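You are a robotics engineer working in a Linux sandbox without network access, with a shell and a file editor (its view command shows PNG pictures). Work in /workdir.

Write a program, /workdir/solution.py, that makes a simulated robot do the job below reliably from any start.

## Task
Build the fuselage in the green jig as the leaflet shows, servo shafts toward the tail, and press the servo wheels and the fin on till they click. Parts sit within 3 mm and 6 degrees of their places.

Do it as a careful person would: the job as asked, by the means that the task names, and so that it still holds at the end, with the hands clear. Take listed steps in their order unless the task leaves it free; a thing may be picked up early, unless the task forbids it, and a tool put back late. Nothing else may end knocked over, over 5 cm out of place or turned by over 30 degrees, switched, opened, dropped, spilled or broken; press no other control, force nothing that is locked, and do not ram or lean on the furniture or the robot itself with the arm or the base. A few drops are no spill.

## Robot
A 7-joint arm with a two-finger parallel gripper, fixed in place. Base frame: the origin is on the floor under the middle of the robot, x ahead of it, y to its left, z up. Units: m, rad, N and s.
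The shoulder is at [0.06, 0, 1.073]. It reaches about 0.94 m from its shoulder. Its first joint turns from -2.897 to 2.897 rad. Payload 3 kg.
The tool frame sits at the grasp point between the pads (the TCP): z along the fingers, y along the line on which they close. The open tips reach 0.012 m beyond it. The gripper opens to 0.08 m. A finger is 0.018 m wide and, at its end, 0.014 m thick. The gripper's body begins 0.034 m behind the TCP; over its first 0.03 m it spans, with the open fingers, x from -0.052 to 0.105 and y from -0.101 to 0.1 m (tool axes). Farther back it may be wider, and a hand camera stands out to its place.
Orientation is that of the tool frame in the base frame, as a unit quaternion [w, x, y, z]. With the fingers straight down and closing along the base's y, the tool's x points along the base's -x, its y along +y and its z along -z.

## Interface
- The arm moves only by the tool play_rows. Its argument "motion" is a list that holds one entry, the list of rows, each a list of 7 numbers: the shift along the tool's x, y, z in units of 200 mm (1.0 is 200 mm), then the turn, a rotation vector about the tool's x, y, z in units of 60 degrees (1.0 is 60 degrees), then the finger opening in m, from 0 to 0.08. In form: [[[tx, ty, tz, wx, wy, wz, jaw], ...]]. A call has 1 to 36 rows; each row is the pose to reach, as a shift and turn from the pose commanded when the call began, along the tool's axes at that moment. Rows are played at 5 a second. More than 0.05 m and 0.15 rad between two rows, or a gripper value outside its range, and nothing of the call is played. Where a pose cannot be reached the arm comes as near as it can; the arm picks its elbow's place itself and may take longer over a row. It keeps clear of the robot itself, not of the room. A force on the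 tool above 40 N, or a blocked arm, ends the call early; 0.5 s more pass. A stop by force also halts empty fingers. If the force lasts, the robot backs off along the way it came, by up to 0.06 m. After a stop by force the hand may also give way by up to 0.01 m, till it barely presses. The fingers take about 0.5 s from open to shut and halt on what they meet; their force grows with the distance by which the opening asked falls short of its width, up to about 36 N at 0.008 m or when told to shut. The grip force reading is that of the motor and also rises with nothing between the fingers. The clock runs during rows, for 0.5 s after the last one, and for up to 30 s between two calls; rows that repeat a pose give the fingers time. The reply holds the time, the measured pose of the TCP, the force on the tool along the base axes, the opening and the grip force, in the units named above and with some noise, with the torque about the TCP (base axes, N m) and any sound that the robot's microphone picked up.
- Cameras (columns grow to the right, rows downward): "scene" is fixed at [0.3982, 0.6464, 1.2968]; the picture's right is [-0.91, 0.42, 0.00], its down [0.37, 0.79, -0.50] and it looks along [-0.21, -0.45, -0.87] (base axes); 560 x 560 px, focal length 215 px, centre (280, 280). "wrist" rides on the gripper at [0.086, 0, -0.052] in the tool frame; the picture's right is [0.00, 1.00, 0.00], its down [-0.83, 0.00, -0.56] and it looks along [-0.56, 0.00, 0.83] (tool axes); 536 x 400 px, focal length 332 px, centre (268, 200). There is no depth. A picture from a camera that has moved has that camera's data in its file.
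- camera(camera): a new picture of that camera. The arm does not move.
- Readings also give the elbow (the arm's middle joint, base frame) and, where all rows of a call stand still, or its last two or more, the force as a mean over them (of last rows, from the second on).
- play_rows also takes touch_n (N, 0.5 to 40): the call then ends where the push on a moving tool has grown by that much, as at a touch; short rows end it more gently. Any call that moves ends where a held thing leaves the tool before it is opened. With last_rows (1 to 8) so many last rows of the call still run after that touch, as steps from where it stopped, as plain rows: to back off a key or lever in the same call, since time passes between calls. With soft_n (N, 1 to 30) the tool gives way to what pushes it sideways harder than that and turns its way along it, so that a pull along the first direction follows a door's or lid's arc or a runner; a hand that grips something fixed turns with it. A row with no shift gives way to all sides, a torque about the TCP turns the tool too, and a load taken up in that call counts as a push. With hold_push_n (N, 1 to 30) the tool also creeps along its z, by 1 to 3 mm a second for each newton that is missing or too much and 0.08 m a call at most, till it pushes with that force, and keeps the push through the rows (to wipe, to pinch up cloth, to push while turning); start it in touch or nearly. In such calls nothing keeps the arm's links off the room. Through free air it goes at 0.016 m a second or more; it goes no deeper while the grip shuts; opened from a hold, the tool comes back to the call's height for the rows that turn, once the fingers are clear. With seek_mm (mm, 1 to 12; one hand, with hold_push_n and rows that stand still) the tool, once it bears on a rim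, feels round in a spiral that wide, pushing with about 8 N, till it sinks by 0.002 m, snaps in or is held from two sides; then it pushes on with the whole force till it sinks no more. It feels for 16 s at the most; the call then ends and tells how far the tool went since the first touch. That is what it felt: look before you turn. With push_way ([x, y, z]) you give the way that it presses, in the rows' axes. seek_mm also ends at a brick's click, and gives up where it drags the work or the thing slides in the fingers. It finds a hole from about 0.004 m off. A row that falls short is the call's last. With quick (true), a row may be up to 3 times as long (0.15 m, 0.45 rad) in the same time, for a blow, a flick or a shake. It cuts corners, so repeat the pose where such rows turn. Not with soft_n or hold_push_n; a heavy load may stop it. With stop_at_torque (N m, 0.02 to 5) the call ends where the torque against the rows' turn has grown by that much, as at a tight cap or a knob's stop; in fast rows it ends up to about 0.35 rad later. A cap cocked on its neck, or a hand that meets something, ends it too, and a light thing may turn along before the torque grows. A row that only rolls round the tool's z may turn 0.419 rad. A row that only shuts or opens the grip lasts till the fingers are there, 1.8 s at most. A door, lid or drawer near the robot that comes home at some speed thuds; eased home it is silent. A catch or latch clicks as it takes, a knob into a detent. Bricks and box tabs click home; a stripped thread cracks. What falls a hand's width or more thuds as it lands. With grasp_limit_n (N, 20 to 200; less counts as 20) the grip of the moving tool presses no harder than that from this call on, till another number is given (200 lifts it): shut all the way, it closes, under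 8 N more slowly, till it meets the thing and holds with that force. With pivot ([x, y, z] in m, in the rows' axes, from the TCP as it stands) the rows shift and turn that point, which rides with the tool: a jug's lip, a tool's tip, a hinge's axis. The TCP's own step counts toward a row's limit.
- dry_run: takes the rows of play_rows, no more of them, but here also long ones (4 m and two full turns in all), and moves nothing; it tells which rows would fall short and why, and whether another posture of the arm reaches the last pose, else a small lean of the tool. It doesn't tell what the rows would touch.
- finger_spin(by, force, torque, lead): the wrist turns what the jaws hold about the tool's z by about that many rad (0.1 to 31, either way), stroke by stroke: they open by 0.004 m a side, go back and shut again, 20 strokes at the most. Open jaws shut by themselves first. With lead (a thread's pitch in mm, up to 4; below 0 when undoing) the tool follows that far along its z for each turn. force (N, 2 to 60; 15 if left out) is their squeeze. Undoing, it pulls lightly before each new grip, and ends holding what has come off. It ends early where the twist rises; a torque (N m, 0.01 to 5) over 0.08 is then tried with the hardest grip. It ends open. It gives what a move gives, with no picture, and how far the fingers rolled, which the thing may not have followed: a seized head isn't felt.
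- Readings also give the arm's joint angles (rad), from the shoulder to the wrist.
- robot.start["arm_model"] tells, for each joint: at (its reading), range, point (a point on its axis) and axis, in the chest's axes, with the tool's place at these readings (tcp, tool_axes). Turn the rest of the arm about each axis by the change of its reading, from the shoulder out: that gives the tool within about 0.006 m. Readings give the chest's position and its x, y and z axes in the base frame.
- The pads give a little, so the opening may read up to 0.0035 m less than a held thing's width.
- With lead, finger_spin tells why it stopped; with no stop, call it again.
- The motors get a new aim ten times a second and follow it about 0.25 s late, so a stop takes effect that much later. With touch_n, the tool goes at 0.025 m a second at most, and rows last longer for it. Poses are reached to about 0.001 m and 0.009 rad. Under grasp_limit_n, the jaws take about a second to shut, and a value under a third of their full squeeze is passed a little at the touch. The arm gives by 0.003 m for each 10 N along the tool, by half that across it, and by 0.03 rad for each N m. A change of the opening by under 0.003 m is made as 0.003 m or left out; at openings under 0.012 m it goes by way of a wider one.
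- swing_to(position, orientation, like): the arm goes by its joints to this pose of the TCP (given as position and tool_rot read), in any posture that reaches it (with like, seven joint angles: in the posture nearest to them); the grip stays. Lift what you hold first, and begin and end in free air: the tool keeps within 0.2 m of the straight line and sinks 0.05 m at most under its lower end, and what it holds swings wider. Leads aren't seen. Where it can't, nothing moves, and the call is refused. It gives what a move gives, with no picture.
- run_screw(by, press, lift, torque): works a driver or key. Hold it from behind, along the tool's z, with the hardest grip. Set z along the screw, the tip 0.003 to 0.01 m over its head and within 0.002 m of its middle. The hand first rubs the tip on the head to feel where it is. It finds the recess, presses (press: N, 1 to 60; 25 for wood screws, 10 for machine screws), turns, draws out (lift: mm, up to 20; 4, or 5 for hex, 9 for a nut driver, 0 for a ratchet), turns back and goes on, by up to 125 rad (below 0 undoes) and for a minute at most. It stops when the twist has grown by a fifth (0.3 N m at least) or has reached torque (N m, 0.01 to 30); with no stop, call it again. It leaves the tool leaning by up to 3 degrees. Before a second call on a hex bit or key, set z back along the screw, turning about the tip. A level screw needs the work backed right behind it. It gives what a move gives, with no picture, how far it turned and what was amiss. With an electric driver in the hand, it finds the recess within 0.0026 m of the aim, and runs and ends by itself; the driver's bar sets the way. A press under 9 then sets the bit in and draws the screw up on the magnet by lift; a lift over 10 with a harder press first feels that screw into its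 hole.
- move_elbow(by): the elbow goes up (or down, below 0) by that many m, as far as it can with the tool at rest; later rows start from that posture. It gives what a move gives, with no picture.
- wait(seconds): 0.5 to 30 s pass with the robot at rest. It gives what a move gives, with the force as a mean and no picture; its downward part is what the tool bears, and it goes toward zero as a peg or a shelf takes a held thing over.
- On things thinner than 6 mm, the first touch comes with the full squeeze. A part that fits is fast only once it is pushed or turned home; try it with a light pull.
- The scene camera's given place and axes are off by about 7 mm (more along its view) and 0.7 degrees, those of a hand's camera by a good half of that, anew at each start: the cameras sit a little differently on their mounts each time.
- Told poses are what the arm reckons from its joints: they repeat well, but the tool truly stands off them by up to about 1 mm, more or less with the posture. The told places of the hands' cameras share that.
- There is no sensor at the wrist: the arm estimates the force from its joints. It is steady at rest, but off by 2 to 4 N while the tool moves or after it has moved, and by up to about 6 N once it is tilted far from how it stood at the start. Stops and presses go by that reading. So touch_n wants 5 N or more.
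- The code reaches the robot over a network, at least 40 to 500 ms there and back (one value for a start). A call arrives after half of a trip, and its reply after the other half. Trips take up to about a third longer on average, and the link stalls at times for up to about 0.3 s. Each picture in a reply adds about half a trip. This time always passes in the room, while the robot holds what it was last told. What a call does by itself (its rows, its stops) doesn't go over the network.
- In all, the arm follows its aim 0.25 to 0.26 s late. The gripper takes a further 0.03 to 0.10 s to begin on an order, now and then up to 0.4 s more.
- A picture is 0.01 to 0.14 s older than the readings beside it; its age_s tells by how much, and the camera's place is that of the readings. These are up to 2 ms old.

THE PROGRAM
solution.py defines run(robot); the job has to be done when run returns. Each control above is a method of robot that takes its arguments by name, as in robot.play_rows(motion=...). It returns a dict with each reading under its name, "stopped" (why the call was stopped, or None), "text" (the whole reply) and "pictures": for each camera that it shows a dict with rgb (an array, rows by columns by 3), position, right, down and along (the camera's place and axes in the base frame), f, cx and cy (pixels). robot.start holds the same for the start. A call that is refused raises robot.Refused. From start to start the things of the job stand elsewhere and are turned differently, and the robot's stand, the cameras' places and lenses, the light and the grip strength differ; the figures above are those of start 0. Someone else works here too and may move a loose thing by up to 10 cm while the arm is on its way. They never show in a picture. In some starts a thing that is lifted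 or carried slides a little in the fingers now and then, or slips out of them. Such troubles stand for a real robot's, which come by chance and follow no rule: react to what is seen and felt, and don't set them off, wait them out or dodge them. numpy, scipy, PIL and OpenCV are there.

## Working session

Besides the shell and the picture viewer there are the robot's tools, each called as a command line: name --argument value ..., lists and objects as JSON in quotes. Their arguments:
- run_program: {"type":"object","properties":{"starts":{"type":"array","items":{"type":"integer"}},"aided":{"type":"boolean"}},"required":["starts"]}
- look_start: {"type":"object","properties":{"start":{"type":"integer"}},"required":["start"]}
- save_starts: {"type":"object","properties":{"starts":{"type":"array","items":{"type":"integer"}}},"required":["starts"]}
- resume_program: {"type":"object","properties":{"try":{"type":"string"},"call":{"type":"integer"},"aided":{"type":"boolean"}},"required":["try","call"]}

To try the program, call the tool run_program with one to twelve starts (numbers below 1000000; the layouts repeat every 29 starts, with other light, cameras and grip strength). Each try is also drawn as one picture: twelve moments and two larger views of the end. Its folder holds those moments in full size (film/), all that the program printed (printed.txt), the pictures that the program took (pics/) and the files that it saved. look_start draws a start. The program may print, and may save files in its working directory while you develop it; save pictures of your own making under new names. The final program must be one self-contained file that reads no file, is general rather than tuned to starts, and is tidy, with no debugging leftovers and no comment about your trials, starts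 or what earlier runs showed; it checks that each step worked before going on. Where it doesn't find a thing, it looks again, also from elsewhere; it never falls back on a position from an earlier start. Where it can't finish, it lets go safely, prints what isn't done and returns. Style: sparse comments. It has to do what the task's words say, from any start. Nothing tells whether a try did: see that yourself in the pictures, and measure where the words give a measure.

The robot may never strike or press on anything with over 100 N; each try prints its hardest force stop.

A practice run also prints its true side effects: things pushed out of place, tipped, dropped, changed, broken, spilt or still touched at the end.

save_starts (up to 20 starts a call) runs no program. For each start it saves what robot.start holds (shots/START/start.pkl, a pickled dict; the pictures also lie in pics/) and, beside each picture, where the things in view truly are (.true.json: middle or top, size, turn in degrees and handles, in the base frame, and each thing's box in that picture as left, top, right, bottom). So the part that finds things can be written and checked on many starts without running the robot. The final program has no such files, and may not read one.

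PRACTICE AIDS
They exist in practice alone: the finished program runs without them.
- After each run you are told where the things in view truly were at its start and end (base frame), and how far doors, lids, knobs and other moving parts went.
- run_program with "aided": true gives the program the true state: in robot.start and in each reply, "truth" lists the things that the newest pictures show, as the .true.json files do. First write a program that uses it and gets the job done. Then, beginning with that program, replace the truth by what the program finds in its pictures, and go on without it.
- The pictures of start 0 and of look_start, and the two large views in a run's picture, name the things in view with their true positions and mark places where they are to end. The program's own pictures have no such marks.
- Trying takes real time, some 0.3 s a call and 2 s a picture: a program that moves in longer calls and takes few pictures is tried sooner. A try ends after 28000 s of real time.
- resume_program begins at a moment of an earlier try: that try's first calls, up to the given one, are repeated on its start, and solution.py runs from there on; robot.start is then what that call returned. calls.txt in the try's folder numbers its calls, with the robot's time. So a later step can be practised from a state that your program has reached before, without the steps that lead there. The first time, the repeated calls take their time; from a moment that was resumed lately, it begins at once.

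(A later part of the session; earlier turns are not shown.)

```bash
cd /workdir && sed -n 1,420p src/i_build.py
```

```text
# ---------------------------------------------------------------- building

SQUARING = ((252, 68), (39, 63))
DOWEL_ON_SIDE = 85
BODY = (*FORMERS, 'side', 'servo plate', 'servo', 'servo wheel')
NEEDS_SQUARE = ('boom', 'servo plate', 'dowel', 'hatch')


def in_hand(part, tool, grasped, clues, others):
    """Where a held part is, and whether it has slid since it was grasped. A dowel pivots easily between the pads."""
    shape, pivots = part.shape, part.axis == 1

    def sighting(T, sink=0.25, pitch=3 if pivots else 0.4):
        prior = tool_prior(inv(tool) @ T, (0.3, 0.6, sink), (0.5, pitch, 0.5))
        return Sighting(shape, T, clues, others, prior, (4, 2.5, 2.5) if pivots else (6, 4, 2.5), held=True)

    def slides(pitches):
        poses = np.array([shift(*-drop * upward(tool)) @ tool @ turn(EY, pitch) @ grasped
                          for drop in np.arange(-6, 30) for pitch in pitches])
        return poses[np.argsort(-Scorer(shape, clues, 0.7, 1500)(poses))[:4]]

    firm = sighting(tool @ grasped)
    slid = max((sighting(T, 1) for T in slides([0])), key=lambda s: s.quality)
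    log('  firm', firm.edges, firm.colours, 'slid', slid.edges, slid.colours, apart(firm.pose, slid.pose)[0])  # dev
    if slid.edges > firm.edges + 0.1 and slid.colours > firm.colours - 0.1:
        firm = slid
    if firm.edges < 0.35:
        slid = max((sighting(T, 1, 2) for T in slides(range(-45, 46, 3))), key=lambda s: s.quality)
        log('  pivot', slid.edges, slid.colours, apart(firm.pose, slid.pose))  # dev
        if slid.edges > firm.edges + 0.2 and slid.colours > max(firm.colours - 0.1, 0):
            firm = slid
    if pivots: log('  slant', adjoint(grasped) @ difference(tool @ grasped, firm.pose))  # dev
    if pivots and (np.array(apart(tool @ grasped, firm.pose)) < (2.7, 3.2)).all():
        # Its slant shows only in its width, so a small change in that is not believed.
        return sighting(tool @ grasped, 0.1, 0.05).pose, False
    return firm.pose, max(apart(tool @ grasped, firm.pose)) > 2


class Fitting:
    """The last few centimetres of the held part's way home."""

    def __init__(self, bench, way):
        self.bench, self.arm, self.part, self.way = bench, bench.arm, bench.held, way
        self.level, self.pitch = self.part.axis == 1, 0
        tree, self.bases = cKDTree(self.part.cloud(self.part.goal)), {}
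        for base in bench.parts:
            if base.placed and base.name in self.part.rests_on:
                points = base.shape.cloud[tree.query(base.cloud(base.goal))[0] < 3]
                if len(points):
                    self.bases[base] = points.mean(0)

    def offsets(self):
        """How far the parts that hold this one are off their goals, where they hold it."""
        offsets = [apply(b.pose, p) - apply(b.goal, p) for b, p in self.bases.items()] or [np.zeros(3)]
        return np.array(offsets) * (1, 1, not self.level)

    def short_of(self, distance):
        # A dowel that comes in low jams in its hole, so it is aimed a little high.
        place = shift(*self.offsets().mean(0) + 0.4 * EZ * self.level - distance * self.way)
        return place @ self.part.goal @ inv(self.bench.hold) @ turn(EY, self.pitch)

    def missing(self):
        return self.way @ (self.short_of(0) - self.bench.tool)[:3, 3]

    def line_up(self):
        bench, travel = self.bench, self.part.travel
        for looks in range(5):
            if bench.sight(self.bases):
                bench.glide(shift(z=15) @ self.short_of(travel + 9))
            elif not bench.glide(self.short_of(travel + (2 if looks else 9))):
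                bench.rise(15)
            elif looks:
                log('lined up', difference(self.short_of(travel + 2), bench.tool))  # dev
                return
        raise Trouble(f'the {self.part.name} cannot be lined up')

    def push(self, distance, force=9, pace=1.2):
        path = [self.short_of(d) for d in (self.missing() - 0.8, distance)]
        if self.arm.follow([self.bench.told(T) for T in path], pace, touch_n=force) and self.missing() > distance + 0.8:
            self.bench.glide(shift(*self.way * (distance - self.missing())) @ self.bench.tool, 20)
        self.bench.mind_grip()
        log('pushed', self.missing(), self.arm.force, difference(self.short_of(0), self.bench.tool))  # dev

    def bear_down(self, force, **options):
        way = list(map(float, self.way @ self.bench.tool[:3, :3]))
        aim = self.arm.aim if options else self.bench.told(self.short_of(self.missing()))
        self.arm.play([aim] * 5, hold_push_n=force, push_way=way, **options)
        self.bench.mind_grip()
        log('bore', force, options, self.missing(), self.arm.force, difference(self.short_of(0), self.bench.tool))  # dev

    def lower(self):
        short = 2.3 if self.part.clicks else 1.5
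        self.push(-2.7)
        if self.missing() > short:
            self.bench.sight()
        if self.missing() > short:
            self.bear_down(10 if self.part.clicks else 12, seek_mm=3)
            self.bear_down(3)
        travel = self.part.travel
        return self.missing() <= (min(travel - 1, 6) if self.part.clicks else np.clip(travel - 5, short, 5))

    def press(self):
        """Pushes harder and harder till the part clicks, then eases off."""
        snaps, forces = self.arm.snaps, []
        down = self.lower()
        for force in (15, 20, 25, 30, 30) if down else ():
            if self.arm.snaps == snaps:
                self.bear_down(force)
                forces.append(force)
        for force in [*forces[-3::-2], 4]:
            self.bear_down(force)
        self.part.clicked = self.arm.snaps > snaps
        return down or self.part.clicked

    def set_slant(self):
        """Sinks the hand with the dowel's tip on top of the near side. That pivots the dowel to a known slant."""
        bench, over = self.bench, self.short_of(70)
        bench.rise(21)
        if not bench.glide(shift(z=21) @ over, 7, 4):
            raise Trouble('the dowel met something')
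        bench.glide(shift(z=7.5) @ over, 12, 2)
        self.arm.rest()
        dowel = bench.tool @ bench.hold
        pivot = apply(dowel, -41 * self.way)
        lift = math.atan2(DOWEL_ON_SIDE - pivot[2], abs(pivot[1]) - 32.5) - math.asin(dowel[2, :3] @ self.way)
        log('slant', lift / DEG, self.arm.force)  # dev
        pivoted = pose(pivot, rotation(lift * np.cross(self.way, EZ))) @ shift(*-pivot) @ dowel
        bench.hold = bench.grasped = inv(bench.tool) @ pivoted
        bench.rise(3)
        bench.glide(shift(*-22 * self.way) @ bench.tool, 10, 5)
        bench.glide(self.short_of(90), 10, 4)

    def enter(self, before, after, changes=(0,)):
        """Goes a little way into a hole and looks whether that has pushed the sides along."""
        for change in changes:
            self.pitch += change
            self.push(before, pace=3)
            self.bench.sight(self.bases)
            earlier = self.offsets()
            self.push(after)
            stuck = self.missing() > after + 2
            pivoted = self.bench.sight(self.bases, 2.5) and after > 50
            log('entered', stuck, pivoted, self.offsets() - earlier)  # dev
            if not (stuck or pivoted) and ((self.offsets() - earlier) @ self.way).max() < 3:
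                return True
            self.withdraw(before + 4)
            self.bench.sight(self.bases, 2.5)
        self.pitch = 0
        return False

    def thread(self):
        self.set_slant()
        if not (self.enter(88, 68) and self.enter(23, 10, (0, -0.9, 1.7, -2.5))):
            return False
        self.push(self.offsets().mean(0) @ self.way)
        return self.missing() < 3

    def withdraw(self, distance):
        ease = 0.6 * EZ * self.level
        path = [shift(*ease - self.way * back) @ self.bench.tool for back in (1, distance - self.missing())]
        self.arm.follow([self.bench.told(T) for T in path], 2, touch_n=20)
        self.bench.mind_grip()


class Handler(Bench):
    """Takes hold of parts, and puts them in or down."""

    def feel_down(self, goal, beyond, way=-EZ):
        """The slow end of a move that may end on something. Tells whether it did."""
        return not self.glide(shift(*beyond * way) @ goal, 7 if beyond else 10, 2)

    def grasp(self, part, hold, views):
        self.arm.set_jaw(hold.opening)
        grasp, width = part.pose @ hold.twin @ hold.grip.tool, hold.grip.width
        self.failures.append(grasp)
        self.travel(shift(*30 * upward(grasp)) @ grasp)
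        view, others = self.look(), self.bodies(part)
        now = Sighting(part.shape, part.pose, self.clues([view], part), others, stiffness(0.7, 1))
        log('pre-grasp', now.edges, now.colours, difference(part.pose, now.pose))  # dev
        if now.quality < 0.35 and not np.allclose(part.doubted, grasp[:3, 3], atol=6):
            note('moved', self, [view], part)  # dev
            part.doubted = self.failures.pop()[:3, 3]
            raise Trouble(f'the {part.name} has moved')
        part.pose = Fit(part.shape, part.pose, [*views, view], others, part.prior + stiffness(2, 2), (4, 2.5)).pose
        note('pre-grasp', self, [view], part)  # dev
        grasp = part.pose @ hold.twin @ hold.grip.tool
        up = upward(grasp)
        room = self.room(part)
        low = max(room.gap([grasp], finger_points(jaw), 0)[0] for jaw in (width, hold.opening)) < 2
        if not self.glide(shift(*18 * up) @ grasp):
            raise Trouble(f'the hand met something by the {part.name}')
        touched = self.feel_down(grasp, 5 * low, -up)
        high = up @ (self.tool - grasp)[:3, 3]
        log('down', low, touched, self.tool[2, 3], self.arm.force, difference(self.tool, grasp))  # dev
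        if high > 2.5:
            raise Trouble(f'the fingers met something by the {part.name}')
        if touched or low:
            self.glide(shift(*max(0.9, -high - 1.2) * up) @ self.tool, 20)
        x, _, z, _, pitch, _ = difference(self.tool, grasp)
        self.arm.set_jaw(0)
        self.arm.rest()
        log('gripped', self.arm.width, width, self.arm.force, difference(self.tool, grasp))  # dev
        fouled = hold.rough and room.gap([self.tool], finger_points(self.arm.width - 1), 0)[0] < -2
        least, most = (0.7, width + 6) if hold.rough else (max(width - 4, 0.7), width + 1.5)
        if fouled or not least < self.arm.width < most:
            self.arm.set_jaw(hold.opening)
            raise Trouble(f'the grip on the {part.name} failed')
        self.failures.pop()
        self.held, self.least_width = part, 0.5 if hold.rough else max(self.arm.width - 3, 0.5)
        self.hold = self.grasped = pose((x, 0, z), rotation(pitch * EY)) @ inv(hold.grip.tool)
        self.taken = Plan(hold, self.tool @ self.hold, hold.opening, 0, part.pose)

    def sight(self, bases=(), play=0.5):
        """Measures the held part in the hand, and those that it is to rest on. Tells whether it slid."""
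        part, view = self.held, self.look()
        tool = self.tool
        part.pose, slid = in_hand(part, tool, self.grasped, self.clues([view]), self.bodies())
        log('in hand', slid, adjoint(self.hold) @ difference(tool @ self.grasped, part.pose))  # dev
        self.hold = inv(tool) @ part.pose
        if slid:
            self.grasped = self.hold
        for base in bases:
            others = self.bodies(base) + [(part.shape, part.pose)]
            fit = Fit(base.shape, base.pose, [view], others, stiffness((0.5, play, 0.2), (0.6 * play, 0.3, 0.3)), (8 * play, 2.5))
            base.pose = fit.pose
            log('base', base.name, fit.score, difference(base.goal, base.pose))  # dev
        note('sight', self, [view], part)  # dev
        return slid

    def seat(self, plan):
        part = self.held
        fitting = Fitting(self, part.way(plan.hold.grip))
        insert = fitting.press if part.clicks else fitting.thread if part.axis == 1 else fitting.lower
        self.failures.append(fitting.short_of(0))
        self.travel(shift(z=13) @ fitting.short_of(part.travel + 9))
        for _ in range(3):
            fitting.line_up()
            if insert():
                self.failures.pop()
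                self.centre()
                return self.release(plan.opening)
            fitting.withdraw(part.travel + 12)
        raise Trouble(f'the {part.name} does not go in')

    def centre(self):
        """Takes up the play that the held part, and all that it sits in, has in the jig."""
        for _ in range(2):
            middle = self.held.shape.middle
            off = (apply(self.held.goal, middle) - apply(self.tool @ self.hold, middle)) * (1, 1, 0)
            log('centre', off)  # dev
            if np.linalg.norm(off) < 1 or not self.glide(shift(*off) @ self.tool, 8, 1):
                return

    def release(self, opening):
        self.held.pose, self.held = self.tool @ self.hold, None
        self.arm.set_jaw(opening)
        if self.tool[2, 2] > -0.9:
            self.glide(self.tool @ shift(z=-BACK_OUT))
        self.rise(30)

    def set_down(self, plan):
        part = self.held
        self.failures.append(plan.target @ inv(self.hold))
        self.travel(shift(z=25) @ plan.target @ inv(self.hold))
        self.failures.pop()
        self.sight()
        self.glide(shift(z=15) @ plan.target @ inv(self.hold))
        self.feel_down(plan.target @ inv(self.hold), 5)
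        log('set down', difference(plan.target, self.tool @ self.hold))  # dev
        self.release(plan.opening)
        part.pose = plan.rest

    def let_go(self):
        """Frees the hand after a step that went wrong. What it holds is parked, or put back where it was."""
        for attempt in range(3):
            try:
                if self.held:
                    self.set_down(attempt < 2 and Planner(self, self.held).parking([self.taken.hold]) or self.taken)
                if attempt:
                    self.glide(shift(*20 * turn(EZ, 180 * attempt)[:3, 1] - 2 * EZ) @ self.tool, 7, 3)
                return self.rise(30 * (self.tool[2, 3] < 110))
            except Exception as trouble:
                log('TROUBLE again', trouble)  # dev
                print('Setback:', trouble)
        if self.held:
            self.arm.follow([self.told(shift(z=-self.tool[2, 3]) @ self.tool)], 3, touch_n=7)
            self.held.pose, self.held = self.tool @ self.hold, None
            self.arm.set_jaw(self.arm.width + 14)
            self.arm.follow([self.told(shift(z=40) @ self.tool)], touch_n=20)

    def upright_tool(self, position, yaws):
        """The easiest pose with the fingers down at a place."""
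        tools = np.array([shift(*position) @ turn(EZ, yaw) @ DOWN for yaw in yaws])
        return tools[(self.effort(tools) + 9 * (self.room().gap(tools, PALM.cloud, 4) < 2)).argmin()]

    def thumb(self, part):
        """Presses a part that has not clicked yet with the shut fingertips."""
        cloud = part.cloud()
        top = cloud[cloud[:, 2] > cloud[:, 2].max() - 1].mean(0)
        tool = self.upright_tool(top + TIP * EZ, range(0, 360, 45))
        self.arm.set_jaw(0)
        self.travel(shift(z=8) @ tool)
        self.feel_down(tool, 4)
        snaps = self.arm.snaps
        for force in (15, 20, 25, 30, 30):
            if self.arm.snaps == snaps:
                self.arm.play([self.told(shift(z=self.tool[2, 3] - tool[2, 3]) @ tool)] * 5, hold_push_n=force)
        self.arm.follow([self.told(shift(z=40) @ self.tool)], 8)
        part.clicked = self.arm.snaps > snaps

    def square(self):
        """Shuts the jaws to the fuselage's width at both ends, which stands its sides up and centres it."""
        for x, z in SQUARING:
            tool = self.upright_tool((x, 0, z), (0, 180))
            self.arm.set_jaw(80)
            self.travel(shift(z=35) @ tool)
            self.look()
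            for y in (0, 2.5, -2.5):
                self.glide(shift(0, y, 20) @ tool)
                if self.glide(shift(y=y) @ tool, 7, 2):
                    for left, jaw in enumerate((76, 72.5, 69, 65.5), -3):
                        self.arm.set_jaw(jaw)
                        if y:
                            self.glide(shift(y=-y * left / 3) @ tool, 10, 1)
                    log('squared', x, y, self.arm.width, self.arm.force)  # dev
                    break
            self.arm.set_jaw(80)
            self.rise(35)
        for part in self.parts:
            if part.placed and part.name in BODY:
                x, _, z = apply(part.pose, part.shape.middle) - apply(part.goal, part.shape.middle)
                part.pose = shift(x, 0, z) @ part.goal

    def even_dowels(self):
        """Pushes the dowels to the middle from either side, each with the edge of one finger."""
        self.square()
        self.arm.set_jaw(42)
        for sign in (-1, 1):
            tool = self.upright_tool((135, sign * 59.4, 76), (90, -90))
            self.travel(shift(0, sign * 22, 30) @ tool)
            self.look()
            if self.glide(shift(y=sign * 22) @ tool, 7):
                self.glide(tool, 7, 2)
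                log('evened', difference(tool, self.tool), self.arm.force)  # dev
            self.glide(shift(y=sign * 6) @ self.tool, 20)
            self.rise(35)
        for part in self.parts:
            if part.axis == 1 and part.seated():
                part.pose = part.goal


class Builder(Handler):
    """Takes the parts one by one and puts them in their places."""

    def remeasure(self, part, views):
        """Finds a part near its place, trying the ways in which it has play. Tells whether it is seen."""
        clues, others = best_views(self.clues(views, part), part.shape, part.pose), self.bodies(part)
        guesses, prior = [part.pose] + [shift(y=y) @ part.goal for y in (-2.5, 0, 2.5)], stiffness(1.5, 2)
        if part.name == 'side':
            guesses += [T @ turn(EX, -4 * np.sign(part.goal[1, 3])) for T in guesses[1:]]
        if part.axis == 1:
            guesses, prior = [shift(0, y, -0.5) @ part.goal for y in range(-15, 16, 3)], stiffness((0.5, 1.5, 0.2), 0.5)
        seen = max((Sighting(part.shape, T, clues, others, prior) for T in guesses), key=lambda s: s.quality)
        part.pose = part.tidy(seen.pose)
        log('check', part.name, seen.edges, seen.colours, difference(part.goal, part.pose))  # dev
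        return seen.found

    def check(self, part):
        """Tells whether the part is seen in its place."""
        views = [self.look()]
        self.aim_camera(part.marks(part.goal), 160 + 0.35 * part.size, 0, 0 if part.axis == 1 else 40, part)
        views.append(self.look())
        found = self.remeasure(part, views)
        note('check', self, views, part)  # dev
        return found and part.within(2.2, 4.5)

    def nudge(self, part, views):
        """Shifts a part that sits a little off, without lifting it."""
        hold = min(Planner(self, part).holds(part.grips), key=lambda h: h.cost, default=None)
        if hold is None:
            raise Trouble(f'the {part.name} cannot be gripped')
        self.grasp(part, hold, views)
        self.centre()
        self.release(hold.opening)

    def carry(self, part, plan, views):
        """Takes the part to the plan's target, which is its place or one on the way there."""
        home = np.allclose(plan.target, part.goal)
        wedged = Planner(self, part).wedged()
        log('plan' if home else 'aside', part.name, plan.target, plan.hold.grip.tool, plan.hold.grip.width, plan.hold.opening, plan.opening, plan.hold.rough, plan.hold.way, plan.hold.cost, plan.cost)  # dev
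        self.grasp(part, plan.hold, views)
        if part.threaded():
            self.unthread()
        elif plan.hold.way is not None:
            self.draw_out(plan.hold.way, wedged)
        self.rise(25, tugs=4)
        if home:
            self.seat(plan)
            if part.axis == 1:
                self.even_dowels()
            part.placed = self.check(part) and part.clicked == part.clicks
        else:
            self.set_down(plan)

    def unthread(self):
        """Draws the held dowel out of its hole, along its own axis."""
        outward = np.sign(self.tool[1, 3])
        axis = self.held.pose[:3, 1] * outward * np.sign(self.held.pose[1, 1])
        inner = (outward * self.held.cloud()[:, 1]).min()
        self.glide(shift(*axis * (52 - inner) / abs(axis[1])) @ self.tool, 20, 2)

    def draw_out(self, way, wedged):
        """Draws the held part sideways; a wedged one with a steady pull, for as long as it follows."""
        start, direction, gone = self.tool, unit(way), [0.0]
        if self.glide(shift(*way) @ start, 12, 2):
            return
        if not wedged:
            self.release(self.taken.opening)
```

```bash
cd /workdir && sed -n 420,580p src/i_build.py
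```

```text
            self.release(self.taken.opening)
            raise Trouble('there is no way out for the part')
        while gone[-1] < np.linalg.norm(way) + 2 and (len(gone) < 6 or gone[-1] > gone[-5] + 0.3):
            rows = [self.told(shift(*gone[-1] * direction - 2 * EZ) @ start)] * 36
            self.arm.play(rows, hold_push_n=30, push_way=list(map(float, direction @ start[:3, :3])))
            self.mind_grip()
            gone.append(direction @ (self.tool - start)[:3, 3])
            log('loose', gone[-1], self.arm.force, self.arm.width, difference(start, self.tool))  # dev

    def drag(self, part, plan):
        self.arm.set_jaw(0)
        self.failures.append(plan.tool)
        self.travel(shift(z=15) @ plan.tool)
        self.feel_down(plan.tool, 6)
        log('drag', part.name, plan.tool, plan.target, plan.cost, difference(plan.tool, self.tool), self.arm.force)  # dev
        if self.tool[2, 3] > plan.tool[2, 3] + 2:
            raise Trouble(f'the fingers met something by the {part.name}')
        start = self.tool
        press = dict(hold_push_n=8, push_way=list(map(float, -EZ @ start[:3, :3])))
        self.arm.play([self.arm.aim] * 5, **press)
        self.arm.follow([self.told(plan.target @ inv(part.pose) @ self.tool)], 4, **press)
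        log('dragged', (self.tool - start)[:3, 3], self.arm.force)  # dev
        part.pose = shift(*(self.tool - start)[:2, 3]) @ part.pose
        self.rise(30)

    def move_aside(self, part):
        views = self.inspect(part)
        plan = Planner(self, part).staging()
        return self.carry(part, plan, views) if plan else self.make_room(part, views)

    def make_room(self, part, views):
        """Where none of a part's own grips fits: pinches it anyhow, or moves a loose thing that is in the way."""
        planner, tree = Planner(self, part), cKDTree(part.cloud()[:, :2])
        pinch = planner.parking(planner.pinches())
        distances = {other: tree.query(other.cloud()[::9, :2])[0].min() for other in self.known(part) if not other.placed}
        for other in sorted(distances, key=distances.get)[:0 if pinch and pinch.hold.cost < 5 else 4]:
            planner = Planner(self, part, other)
            if distances[other] < 110 and (planner.direct() or planner.staging() or not pinch and planner.pinches(2)):
                if Planner(self, other).staging():
                    return self.move_aside(other)
        if not pinch:
            raise Trouble(f'the {part.name} cannot be gripped')
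        self.carry(part, pinch, views)

    def in_the_way(self, part):
        """The loose parts that lie on this one, or where an earlier part has to go."""
        below, blockers = Room([part.cloud()]), []
        for other in self.known(part):
            points = other.cloud()[::3]
            under = below.height(points, 1)
            covers = (under > 0).sum() > 3 and np.median((points[:, 2] - under)[under > 0]) > 0
            sites = [p.cloud(p.goal) for p in self.parts[:self.parts.index(other)] if not p.placed]
            high = [(site, points[points[:, 2] > site[:, 2].min() - 4]) for site in sites]
            if not other.placed and (covers or any(
                    (cKDTree(site[:, :2]).query(mine[:, :2])[0] < 6).any() for site, mine in high)):
                blockers.append(other)
        return blockers

    def shut_in(self, part):
        """The loose parts that the hand gets at now, but not once this one is in its place."""
        site, later = cKDTree(part.cloud(part.goal)[:, :2]), self.parts.index(part) + 1
        near = [p for p in self.known(part) if not p.placed and site.query(p.cloud()[::9, :2])[0].min() < 90]
        planners = [Planner(self, p, built=later) for p in near]
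        return [p.part for p in planners if (p.covered() or not p.all_holds()) and Planner(self, p.part).staging()]

    def advance(self, part):
        """One step toward having the part in its place."""
        for other in self.parts:
            if other.dropped and other is not part:
                self.inspect(other)
        blockers = part.pose is not None and self.in_the_way(part) or self.shut_in(part)
        if blockers:
            return self.move_aside(max(blockers, key=lambda p: p.cloud()[:, 2].min()))
        views = self.inspect(part)
        if part.seated():
            if part.clicks and not part.clicked:
                self.thumb(part)
            elif part.axis == 1:
                self.even_dowels()
                part.placed = self.check(part)
            elif part.within(2.2, 5):
                part.placed = True
            else:
                self.nudge(part, views)
            return
        planner = Planner(self, part)
        plan = planner.direct()
        misfit = part.error()[0] < 25 and part.name in NEEDS_SQUARE
        if plan is None or plan.cost > 7 or misfit:
            detour = min(filter(None, (planner.staging(), planner.dragging())), key=lambda way: way.cost, default=None)
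            plan = detour if detour and (plan is None or misfit or detour.cost < plan.cost - 1) else plan
        if plan is None:
            return self.make_room(part, views)
        if isinstance(plan, Drag):
            return self.drag(part, plan)
        if part.name in NEEDS_SQUARE and np.allclose(plan.target, part.goal) and not misfit:
            self.square()
        self.carry(part, plan, views)

    def attempt(self, step, *arguments):
        """Runs a step, and frees the hand if it goes wrong. Tells whether it worked."""
        try:
            step(*arguments)
            return True
        except Exception as trouble:
            log('TROUBLE', trouble, '' if isinstance(trouble, Trouble) else traceback.format_exc())  # dev
            print('Setback:', trouble)
            self.setbacks += 1
            self.let_go()
            return False

    def place(self, part):
        self.setbacks = 0
        for _ in range(16):
            if part.placed or self.setbacks > 6:
                break
            checkpoint(self, part)  # dev
            self.attempt(self.advance, part)
        return part.placed

    def review(self):
        """Looks over the whole fuselage and returns the parts that are out of place."""
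        views = self.views(REVIEW)
        for part in self.parts:
            self.remeasure(part, views)
        note('review', self, views, part)  # dev
        return [part for part in self.parts if not part.within(2.2, 4.5)]

    def build(self):
        """Builds the fuselage, and returns the parts that are not in their places."""
        if not all(self.place(part) for part in self.parts):
            return [part for part in self.parts if not part.placed]
        checkpoint(self, self.parts[-1])  # dev
        for _ in range(3):
            astray = self.review()
            log('astray', [p.name for p in astray])  # dev
            if not astray:
                return []
            if any(part.name in BODY for part in astray):
                self.attempt(self.square)
            for part in astray:
                if part.name in ('dowel', 'hatch', 'fin', 'tailplane'):
                    part.placed = False
                    self.place(part)
        return [part for part in self.review() if not part.within(3, 6)]


def run(robot):
    builder = restore(robot) or Builder(robot)  # dev
    if dev_build(builder): return  # dev
    try:
        builder.take_stock(builder.find_jig())
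        missing = builder.build()
    except Exception as trouble:
        print('Stopped:', trouble)
        missing = [part for part in builder.parts if not part.placed]
        builder.let_go()
    builder.attempt(builder.rise, 200 - builder.tool[2, 3])
    print('Not done: ' + ', '.join(part.name for part in missing) if missing else 'The fuselage is built.')
```

```bash
cd /workdir && cat src/h_plan.py; cat tmp/o1.py
```

```text
# ---------------------------------------------------------------- planning a move

Hold = collections.namedtuple('Hold', 'grip twin cost opening rough way', defaults=[None])
Plan = collections.namedtuple('Plan', 'hold target opening cost rest')
Drag = collections.namedtuple('Drag', 'tool target cost')
REGRIP = 2.0
BACK_OUT = 10
SCATTER = np.array([shift(5, 0), shift(-3, 4), shift(-3, -4)])
# play of each finger, room around it, price
PLAYS = ((7, 4, 0), (11, 2, 0.2), (7, 1, 0.4), (4.5, 1, 0.6), (3, 1, 1.2), (21, 2, 0.5))


def upward(tool):
    """The direction nearest to straight up that runs along the pads."""
    return unit(EZ - tool[2, 1] * tool[:3, 1])


def grounded(part, attitude):
    """The part in this attitude, on the table at the origin."""
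    return shift(*-apply(attitude, part.shape.middle)[:2], -part.cloud(attitude)[:, 2].min()) @ attitude


def slants(part, face):
    """The attitudes from which the part, once let go, falls onto a face; each with its price."""
    def height(T):
        return apply(grounded(part, T), part.shape.centre)[2]

    ways = [face]
    for axis in (EX, EY, -EX, -EY):
        brink = 3 + 3 * np.argmax(np.r_[np.diff([height(turn(axis, angle) @ face) for angle in range(3, 85, 3)]), 0] <= 0)
        ways += [turn(axis, angle) @ face for angle in (8, 15, 25, 35, 50, 60, 68) if angle < brink - 2]
    return [(T, apart(face, T)[1] / 15 + max(height(T) - height(face), 0) / 6) for T in ways]


def tightness(room, part, poses, tools, widths, leaving=False):
    """For each of a part's poses and each tool on it: how tight it is there (inf: no room), and the opening.

    The poses differ in place and heading only. Fingers that leave back out of a window before they rise.
    """
    own, first, placed = Room([part.cloud(poses[0])]), poses[0] @ tools, poses[:, None] @ tools
    lean = np.arccos(np.clip(-first[:, 2, 2], -1, 1)) / DEG
    fine = (lean < 62) & (np.abs(first[:, 2, 1]) < 0.7)
    fine[fine] = own.gap(first[fine], PALM.corners, 4) > 2
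    fine[fine] = own.gap(first[fine], PALM.cloud, 4) > 2
    fine = np.tile(fine, (len(poses), 1))
    for points in (PALM.corners, PALM.cloud):
        fine[fine] = room.gap(placed[fine], points, 4) > 2
    costs, openings = np.full(fine.shape, np.inf), np.zeros(fine.shape)
    below, backed_out = np.zeros(fine.shape), shift(z=-BACK_OUT * (leaving and part.name == 'side'))
    for width in set(widths[fine.any(0)]):
        rest = fine & (widths == width)
        below[rest] = room.gap(placed[rest], finger_points(width), 0)
        rest &= below > 0.1
        for play, margin, price in PLAYS[:-1] if leaving else PLAYS:
            opening = np.clip(width + 2 * play, 12, 80)
            free = rest.any(0)
            free[free] = own.gap(first[free] @ backed_out, finger_points(opening - 3), 0) > 0
            fits = rest & free
            fits[fits] = room.gap(placed[fits], finger_points(opening), margin) > 0.1
            fits[fits] = room.gap(placed[fits], finger_points(width + play), 0) > 0.1
            costs[fits], openings[fits] = price, opening
            rest &= ~fits
    return costs + (lean / 35) ** 2 + 0.4 * (below < 2), openings


def on_bare_table(part, T, grips, leaving=False):
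    tools, widths = np.array([g.tool for g in grips]), np.array([g.width for g in grips])
    return tightness(Room([np.zeros((1, 3))]), part, T[None], tools, widths, leaving)[0][0]


@functools.cache
def taking(part):
    """Per face and grip: the cost of taking the part off that face."""
    return [np.min([on_bare_table(part, grounded(part, face @ twin), part.grips) for twin in part.twins], 0)
            + [g.cost for g in part.grips] for face in part.faces]


@functools.cache
def laying(part, grips):
    """The ways to lay the part down: the pose let go, the face that it ends on, the price, and the cost per grip."""
    ways = [(shift(z=height) @ grounded(part, T), k, price + height / 3) for k, face in enumerate(part.faces)
            for T, price in slants(part, face) for height in ((0, 4, 9) if part.size < 25 and price < 1 else (0,))]
    return [(T, k, price, price + on_bare_table(part, T, grips, True)) for T, k, price in ways]


def bites(part, tools):
    """Centres tools on what lies between their fingers. Returns them, the widths, and how unsure each bite is."""
    picks = slice(0, None, 1 + len(part.shape.points) // 900)
    local = inv(part.pose) @ tools
    x, y, z = np.einsum('nji,npj->inp', local[:, :3, :3], part.shape.points[picks] - local[:, None, :3, 3])
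    depth, column = np.minimum(9 - np.abs(x), TIP - z) * (z > -9), (np.abs(x) < 9) & (z < TIP) & (z > -35)
    ends, spans, doubt = [], [], 0
    for side in (-1, 1):
        ends.append(np.where(column, side * y, -99).max(1))
        touch = (depth > 0) & (side * y > ends[-1][:, None] - 0.8)
        square = np.maximum(*(side * local[:, :3, 1] @ n[picks].T for n in (part.shape.n1, part.shape.n2)))
        doubt += (np.arccos((square * touch).max(1).clip(0, 1)) / (25 * DEG)) ** 2 + 1 / ((depth * touch).max(1) + 0.01)
        spans.append([np.where(touch, way, -99).max(1) for way in (x, z, -x, -z)])
    widths = np.ceil(sum(ends))
    askew = np.maximum(-(spans[0] + np.roll(spans[1], 2, 0)).min(0) - 1.5, 0) / np.maximum(widths, 1)
    return sideways(tools, (ends[1] - ends[0]) / 2), widths, doubt + (askew / 0.35) ** 2


def sideways(tools, distances):
    moved = tools.copy()
    moved[:, :3, 3] += tools[:, :3, 1] * distances[:, None]
    return moved


class Planner:
    """Finds grips for one part among all else that is on the bench."""

    def __init__(self, bench, part, *ignored, built=0):
        self.bench, self.part = bench, part
        self.room = bench.room(part, *ignored, built=built)
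        self.later = bench.room(part, *ignored, built=bench.parts.index(part))
        self.built = [(p.shape, p.pose if p.placed else p.goal) for k, p in enumerate(bench.parts) if p.placed or k < built]

    def roof(self):
        return Room([np.zeros((1, 3)), *(apply(T, shape.cloud) for shape, T in self.built)])

    def covered(self):
        """Whether the part lies under the fuselage."""
        core = self.part.core()
        astray = self.part.error()[0] > 25 and not self.part.threaded()
        return astray and (self.roof.height(core, 0) > core[:, 2] + 3).mean() > 0.03

    def wedged(self):
        return FIXTURES.contains(self.part.core()).mean() > (0.04 if self.bench.setbacks else 0.12)

    def ways_out(self):
        """If the part cannot be lifted where it lies: the shortest level shifts that free it."""
        if not (self.covered() or self.wedged()):
            return []
        core, ways = self.part.core(), []

        def sunk(points):
            return np.any([shape.contains(apply(inv(T), points)) for shape, T in [(FIXTURES, np.eye(4)), *self.built]], 0).mean()

        for length, yaw in itertools.product(range(2, 90, 2), range(0, 360, 30)):
            way = length * turn(EZ, yaw)[:3, 0]
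            if (yaw not in dict(ways) and (self.roof.height(core + way, 3) < core[:, 2]).all() and not sunk(core + way)
                    and all(sunk(core + share * way) < sunk(core) + 0.02 for share in (0.25, 0.5, 0.75))):
                ways.append((yaw, way))
        return [way for _, way in ways]

    def freeing(self, holds):
        """Those of the holds that get the part out to where it can be lifted, each with its way there."""
        if not self.ways_out:
            return holds
        found = []
        for hold in holds:
            tool = self.part.pose @ hold.twin @ hold.grip.tool
            hand = np.vstack([finger_points(hold.grip.width), PALM.cloud])
            ways = (way for way in self.ways_out
                    if self.room.gap([shift(*share * way) @ tool for share in (0.3, 0.6, 1)], hand, 0).min() > 0)
            found += [hold._replace(way=way, cost=hold.cost + np.linalg.norm(way) / 15) for way in itertools.islice(ways, 1)]
        return found

    def rate(self, poses, grips, twin=np.eye(4), room=None, leaving=False):
        """For the part at each pose and each grip on it: how awkward it is (inf: impossible), and the opening."""
        bench, room, poses = self.bench, room or self.room, np.asarray(poses)
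        tools = twin @ np.array([g.tool for g in grips])
        costs, openings = tightness(room, self.part, poses, tools, np.array([g.width for g in grips]), leaving)
        fine = np.isfinite(costs)
        if fine.any():
            hands = (poses[:, None] @ tools)[fine]
            marks = place_all(poses, self.part.marks(np.eye(4)))[np.nonzero(fine)[0]]
            costs[fine] += (bench.effort(hands) + room.hidden(marks, (hands @ bench.mount)[:, :3, 3] + 25 * EZ)
                            + np.where(off_walls(place_all(hands, PALM_HULL), 14), 0, np.inf))
        return costs, openings

    def holds(self, grips, axis=EZ, skew=0, twins=None):
        """The ways to take the part from where it lies.

        With a skew the pads meet it at that angle and turn it roughly square as they shut.
        """
        part = self.part
        spin, found = turn(axis @ part.pose[:3, :3], skew), []
        for twin in (twins or part.twins) if grips else ():
            pads = place_all(twin @ np.array([g.tool for g in grips]), 5 * EZ[None])[:, 0]
            turned = np.tile(spin @ twin, (len(grips), 1, 1))
            turned[:, :3, 3] += pads - pads @ spin[:3, :3].T
            (costs,), (openings,) = self.rate([part.pose], grips, turned)
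            if skew and axis[2]:
                costs[self.room.gap(part.pose @ turned, part.shape.cloud[::7], 0) < -1.5] = np.inf
            found += [Hold(grip, T, cost + grip.cost + (skew / 22) ** 2 + bool(skew), opening, bool(skew))
                      for grip, T, cost, opening in zip(grips, turned, costs, openings) if np.isfinite(cost)]
        return self.freeing(found)

    def chance_grips(self, count=500):
        """Grips found by dropping the fingers at random on two sides of the part, as far as there is room."""
        part, tips = self.part, FINGER_SKIN[FINGER_SKIN[:, 2] > -9]
        angles = RANDOM.uniform(-1, 1, (count, 3)) * (180, 50, 30) * (RANDOM.random((count, 3)) < (1, 0.7, 0.3))
        tools = np.tile(np.eye(4), (count, 1, 1))
        tools[:, :3, :3] = DOWN[:3, :3] @ Rotation.from_euler('ZYX', angles, degrees=True).as_matrix()
        on_pad = RANDOM.uniform((-9, 0, -2), (9, 0, TIP), (count, 3))
        tools[:, :3, 3] = RANDOM.choice(part.cloud(), count) - np.einsum('nij,nj->ni', tools[:, :3, :3], on_pad)
        tools, widths, _ = bites(part, tools)
        gaps = [self.room.gap(sideways(tools @ flip, widths / 2 + play), tips, 1)
                for flip in (np.eye(4), HALF_TURN) for play in (0, 3)]
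        tools[:, 2, 3] += np.maximum(0.7 - np.min(gaps, 0), 0)
        tools, widths, doubts = bites(part, tools)
        doubts += np.linalg.norm(tools[:, :3, 3] - apply(part.pose, part.shape.middle), axis=1) / 80
        return [Grip(inv(part.pose) @ tool, width, doubt) for tool, width, doubt in zip(tools, widths, doubts)
                if 2 < width < 75 and doubt < 10]

    def pinches(self, rounds=6):
        """Holds beyond the part's own grips. They only serve to get it to a better place."""
        holds = []
        for _ in range(rounds):
            grips = sorted((grip for _ in range(18) for grip in self.chance_grips()), key=lambda grip: grip.cost)
            holds += self.holds(grips[:700], twins=self.part.twins[:1])
            if sum(hold.cost < 5 for hold in holds) > 5:
                break
        return [hold._replace(rough=True) for hold in sorted(holds, key=lambda hold: hold.cost)[:60]]

    def all_holds(self):
        part = self.part
        holds = self.holds(part.grips)
        if min((hold.cost for hold in holds), default=np.inf) < 3:
            return holds
        if part.size < 90 and part.axis is None and (part.shape.high - part.shape.low).min() > 5:
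            holds += [hold for skew in (-40, -28, -15, 15, 28, 40) for hold in self.holds(part.grips, EZ, skew)]
        for k in (0, 1) if part.name in BOXY else ():
            slope = math.asin(np.clip(part.pose[2, k], -1, 1)) / DEG
            if 3 < abs(slope) < 25:
                across = [grip for grip in part.grips if abs(grip.tool[k, 1]) > 0.9]
                holds += self.holds(across, unit(np.cross(EZ, part.pose[:3, k])), slope)
        return holds

    def best(self, holds, targets, onward=0.0):
        """The cheapest plan with one of these holds and one of these targets."""
        if not len(holds) or not len(targets):
            return None
        costs, openings = self.rate(targets, [hold.grip for hold in holds], leaving=True)
        costs = costs + [hold.cost for hold in holds] + np.reshape(onward, (-1, 1))
        i, j = np.unravel_index(costs.argmin(), costs.shape)
        return Plan(holds[j], targets[i], openings[i, j], costs[i, j], targets[i]) if np.isfinite(costs[i, j]) else None

    def final_costs(self, room=None):
        """Per grip: the cost of putting the part in its place with it."""
        barred = [0 if self.part.way(g) is not None else np.inf for g in self.part.grips]
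        return self.rate([self.part.goal], self.part.grips, room=room, leaving=True)[0][0] + barred

    def direct(self):
        grips = [g for g, cost in zip(self.part.grips, self.final_costs()) if np.isfinite(cost)]
        return self.best(self.holds(grips), [self.part.goal])

    def free_stands(self):
        """The part's stands that are empty, each with its price."""
        part = self.part
        loose = Room([other.cloud() for other in self.bench.known(part)])
        return [(T, 1.5 * (k > 0)) for k, T in enumerate(part.stands) if loose.gap([T], part.shape.cloud, 3)[0] > 0
                and (part is self.bench.held or max(apart(part.pose, T)) > 5)]

    def outlook(self):
        """Works back from the goal over a bare table: the cost of the rest of the way, per face and per grip."""
        part, prices = self.part, np.array([g.cost for g in self.part.grips])
        final = straight = self.final_costs(self.later)
        for stand, price in self.free_stands():
            there = self.rate([stand], part.grips)[0][0]
            final = np.minimum(final, there + price + REGRIP + (there + prices + straight).min())
        ahead = final
        for _ in range(3):
            worth = [REGRIP + (costs + ahead).min() for costs in taking(part)]
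            ahead = np.min([final, *(costs + worth[k] for _, k, _, costs in laying(part, part.grips))], 0)
        return worth, ahead

    def onward(self, poses, ahead, most=16):
        """Per pose at rest: the cost of taking the part from there to its goal when its turn comes."""
        part, costs = self.part, []
        grips = [g for g, cost in zip(part.grips, ahead) if np.isfinite(cost)]
        rest = np.array([g.cost for g in grips]) + ahead[np.isfinite(ahead)]
        for twin in part.twins[:4] if grips else ():
            picks = varied(grips, on_bare_table(part, poses[0] @ twin, grips) + rest, most if len(poses) > 1 else 200)
            if picks:
                costs.append((self.rate(poses, [grips[k] for k in picks], twin, self.later)[0] + rest[picks]).min(1))
        return REGRIP + np.min(costs or [np.full(len(poses), np.inf)], 0)

    def spots(self, lying, tools, awkward=None):
        """Places on bare table for the part as it lies at the origin, where one of the tools fits; the best first.

        If it comes to rest in an awkward pose, the few places are picked where it can be taken from that.
        """
        footprint = self.part.cloud(lying)[::len(self.part.shape.cloud) // 100] * (1, 1, 0)
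        places = np.array([shift(x, y) for x in range(-170, 680, 15) for y in range(-230, 330, 15)])
        places = (places[:, None] @ np.array([turn(EZ, yaw) for yaw in range(0, 360, 30)])).reshape(-1, 4, 4)
        for points in (footprint[::12], footprint):
            spread = place_all(places, points)[..., :2]
            on_table = ((spread > TABLE.low[:2] + 30) & (spread < TABLE.high[:2] - 30)).all((1, 2))
            places = places[on_table & (self.room.gap(places, points, 8) >= 0)]
        hands = (places[:, None] @ lying @ tools).reshape(-1, 4, 4)
        fits = (self.room.gap(hands, PALM.corners, 4) > 2) & off_walls(place_all(hands, PALM_HULL), 14)
        places = places[fits.reshape(len(places), len(tools)).any(1)]
        reach = np.linalg.norm(self.bench.told(places)[:, :2, 3] - self.bench.arm.kinematics.point[0, :2], axis=1)
        cost = ((reach - 550) / 200) ** 2 + sum(self.room.gap(places, footprint, margin) < 0 for margin in (16, 30))
        due = next(p for p in self.bench.parts if not p.placed)
        if due is not self.part and due.pose is not None:
            cost += 3 * (np.linalg.norm(places[:, :2, 3] - due.pose[:2, 3], axis=1) < 130 + self.part.size / 2)
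        ahead = 3 * self.onward(places @ awkward, self.outlook[1], 6) if awkward is not None and len(places) else 0
        picks = np.argsort(cost + ahead + RANDOM.random(len(places)))[:60 if self.part.size > 25 else 200]
        return places[picks], cost[picks] / 3

    def parking(self, holds):
        """The best plan that lays the part in a stand or on free ground, so that it can be taken on from there."""
        if not holds:
            return None
        part, (worth, ahead) = self.part, self.outlook
        plans = [self.best(holds, [stand], price + self.onward(stand[None], ahead)) for stand, price in self.free_stands()]
        grips = part.grips if holds[0].grip in part.grips else tuple(hold.grip for hold in holds)
        index, so_far = [grips.index(hold.grip) for hold in holds], np.array([hold.cost for hold in holds])
        layings = [(T, k, price, so_far + costs[index] + worth[k]) for T, k, price, costs in laying(part, grips)]
        for T, face, price, costs in sorted(layings, key=lambda way: way[-1].min())[:5]:
            mine, rest = [holds[k] for k in varied([hold.grip for hold in holds], costs, 16)], grounded(part, part.faces[face])
            if mine and costs.min() < min((plan.cost for plan in filter(None, plans)), default=np.inf) - 1:
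                tools = np.array([hold.grip.tool for hold in mine[:6]])
                places, crowding = self.spots(T, tools, rest if worth[face] > 8 else None)
                if len(places):
                    onward = self.onward((SCATTER[:, None] @ places @ rest).reshape(-1, 4, 4), ahead).reshape(len(SCATTER), -1)
                    plan = self.best(mine, places @ T, onward.max(0) + crowding + price)
                    plans.append(plan and plan._replace(rest=plan.target @ inv(T) @ rest))
        return min(filter(None, plans), key=lambda plan: plan.cost, default=None)

    def staging(self):
        return self.parking(self.all_holds())

    def dragging(self, count=5000):
        """The best way to slide a flat part over the table, under the shut fingertips, to where it is easier to take."""
        part, room, cloud = self.part, self.room, self.part.cloud()
        if not part.flat():
            return None
        moves = np.array([shift(*length * turn(EZ, yaw)[:3, 0]) for yaw in range(0, 360, 20) for length in (30, 60, 90, 130)])
        footprint, ends = cloud[::5] * (1, 1, 0), place_all(moves, cloud[::40])[..., :2]
        free = ((ends > TABLE.low[:2] + 30) & (ends < TABLE.high[:2] - 30)).all((1, 2))
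        for share, margin in ((0.2, 0), (0.4, 0), (0.6, 0), (0.8, 2), (1, 6)):
            free &= room.gap(np.eye(4) + share * (moves - np.eye(4)), footprint, margin) >= 0
        if not free.any():
            return None
        moves, tools = moves[free], np.tile(np.eye(4), (count, 1, 1))
        angles = RANDOM.uniform(-1, 1, (count, 3)) * (180, 45, 20) * (RANDOM.random((count, 3)) < (1, 0.9, 0.7))
        tools[:, :3, :3] = DOWN[:3, :3] @ Rotation.from_euler('ZYX', angles, degrees=True).as_matrix()
        top = cloud[cloud[:, 2] > cloud[:, 2].max() - 1]
        crowds = cKDTree(top).query_ball_point(top, 7, return_length=True)
        lowest = np.sign(-tools[:, 2, :3].round(6)) * (9, 14, TIP)
        spots = RANDOM.choice(top[crowds >= np.median(crowds)], count)
        tools[:, :3, 3] = spots - np.einsum('nij,nj->ni', tools[:, :3, :3], lowest)

        def awkward(poses):
            fine, costs = off_walls(place_all(poses, PALM_HULL), 14), np.full(len(poses), np.inf)
            for points, least in ((PALM.corners, 2), (PALM.cloud, 2), (finger_points(0), 1)):
                fine[fine] = room.gap(poses[fine], points, 4) > least
            if fine.any():
                costs[fine] = self.bench.effort(poses[fine]) + 3 + 3 * poses[fine, 2, 2]
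            return costs

        here, *ahead = self.onward(np.array([np.eye(4), *moves]) @ part.pose, self.outlook[1])
        ahead = np.where(ahead < here - 2, ahead + np.linalg.norm(moves[:, :2, 3], axis=1) / 150, np.inf)
        costs = awkward(tools)
        i, j = (k.ravel() for k in np.meshgrid(np.argsort(ahead)[:16], np.argsort(costs)[:24]))
        totals = 3 + ahead[i] + np.max([costs[j], *(awkward(m @ tools[j]) for m in ((np.eye(4) + moves[i]) / 2, moves[i]))], 0)
        k = totals.argmin()
        return Drag(tools[j[k]], moves[i[k]] @ part.pose, totals[k]) if np.isfinite(totals[k]) else None


def varied(grips, costs, most):
    """The indices of the cheapest grips that are not much alike."""
    picks = []
    for k in np.argsort(costs)[:np.isfinite(costs).sum()]:
        tool = grips[k].tool
        if all(np.abs(tool - grips[j].tool)[:3, 3].max() > 8 or np.abs(tool - grips[j].tool)[:3, :3].max() > 0.12 for j in picks):
            picks.append(k)
        if len(picks) == most:
            break
    return picks
exec(open('/workdir/tmp/off.py').read())
b,shots=offline(sys.argv[1]); b.arm.width=18
log=lambda *a: print(*map(_fmt,a)) if a[0]=='check' else None
for r in (3,2,1,0):
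    views=[b.register(*s) for s in shots[len(shots)-6*r-6:len(shots)-6*r]]
    for k in (0,1): b.remeasure(b.parts[k],views)
print([s[1]['n'] for s in shots[-6:]])
```

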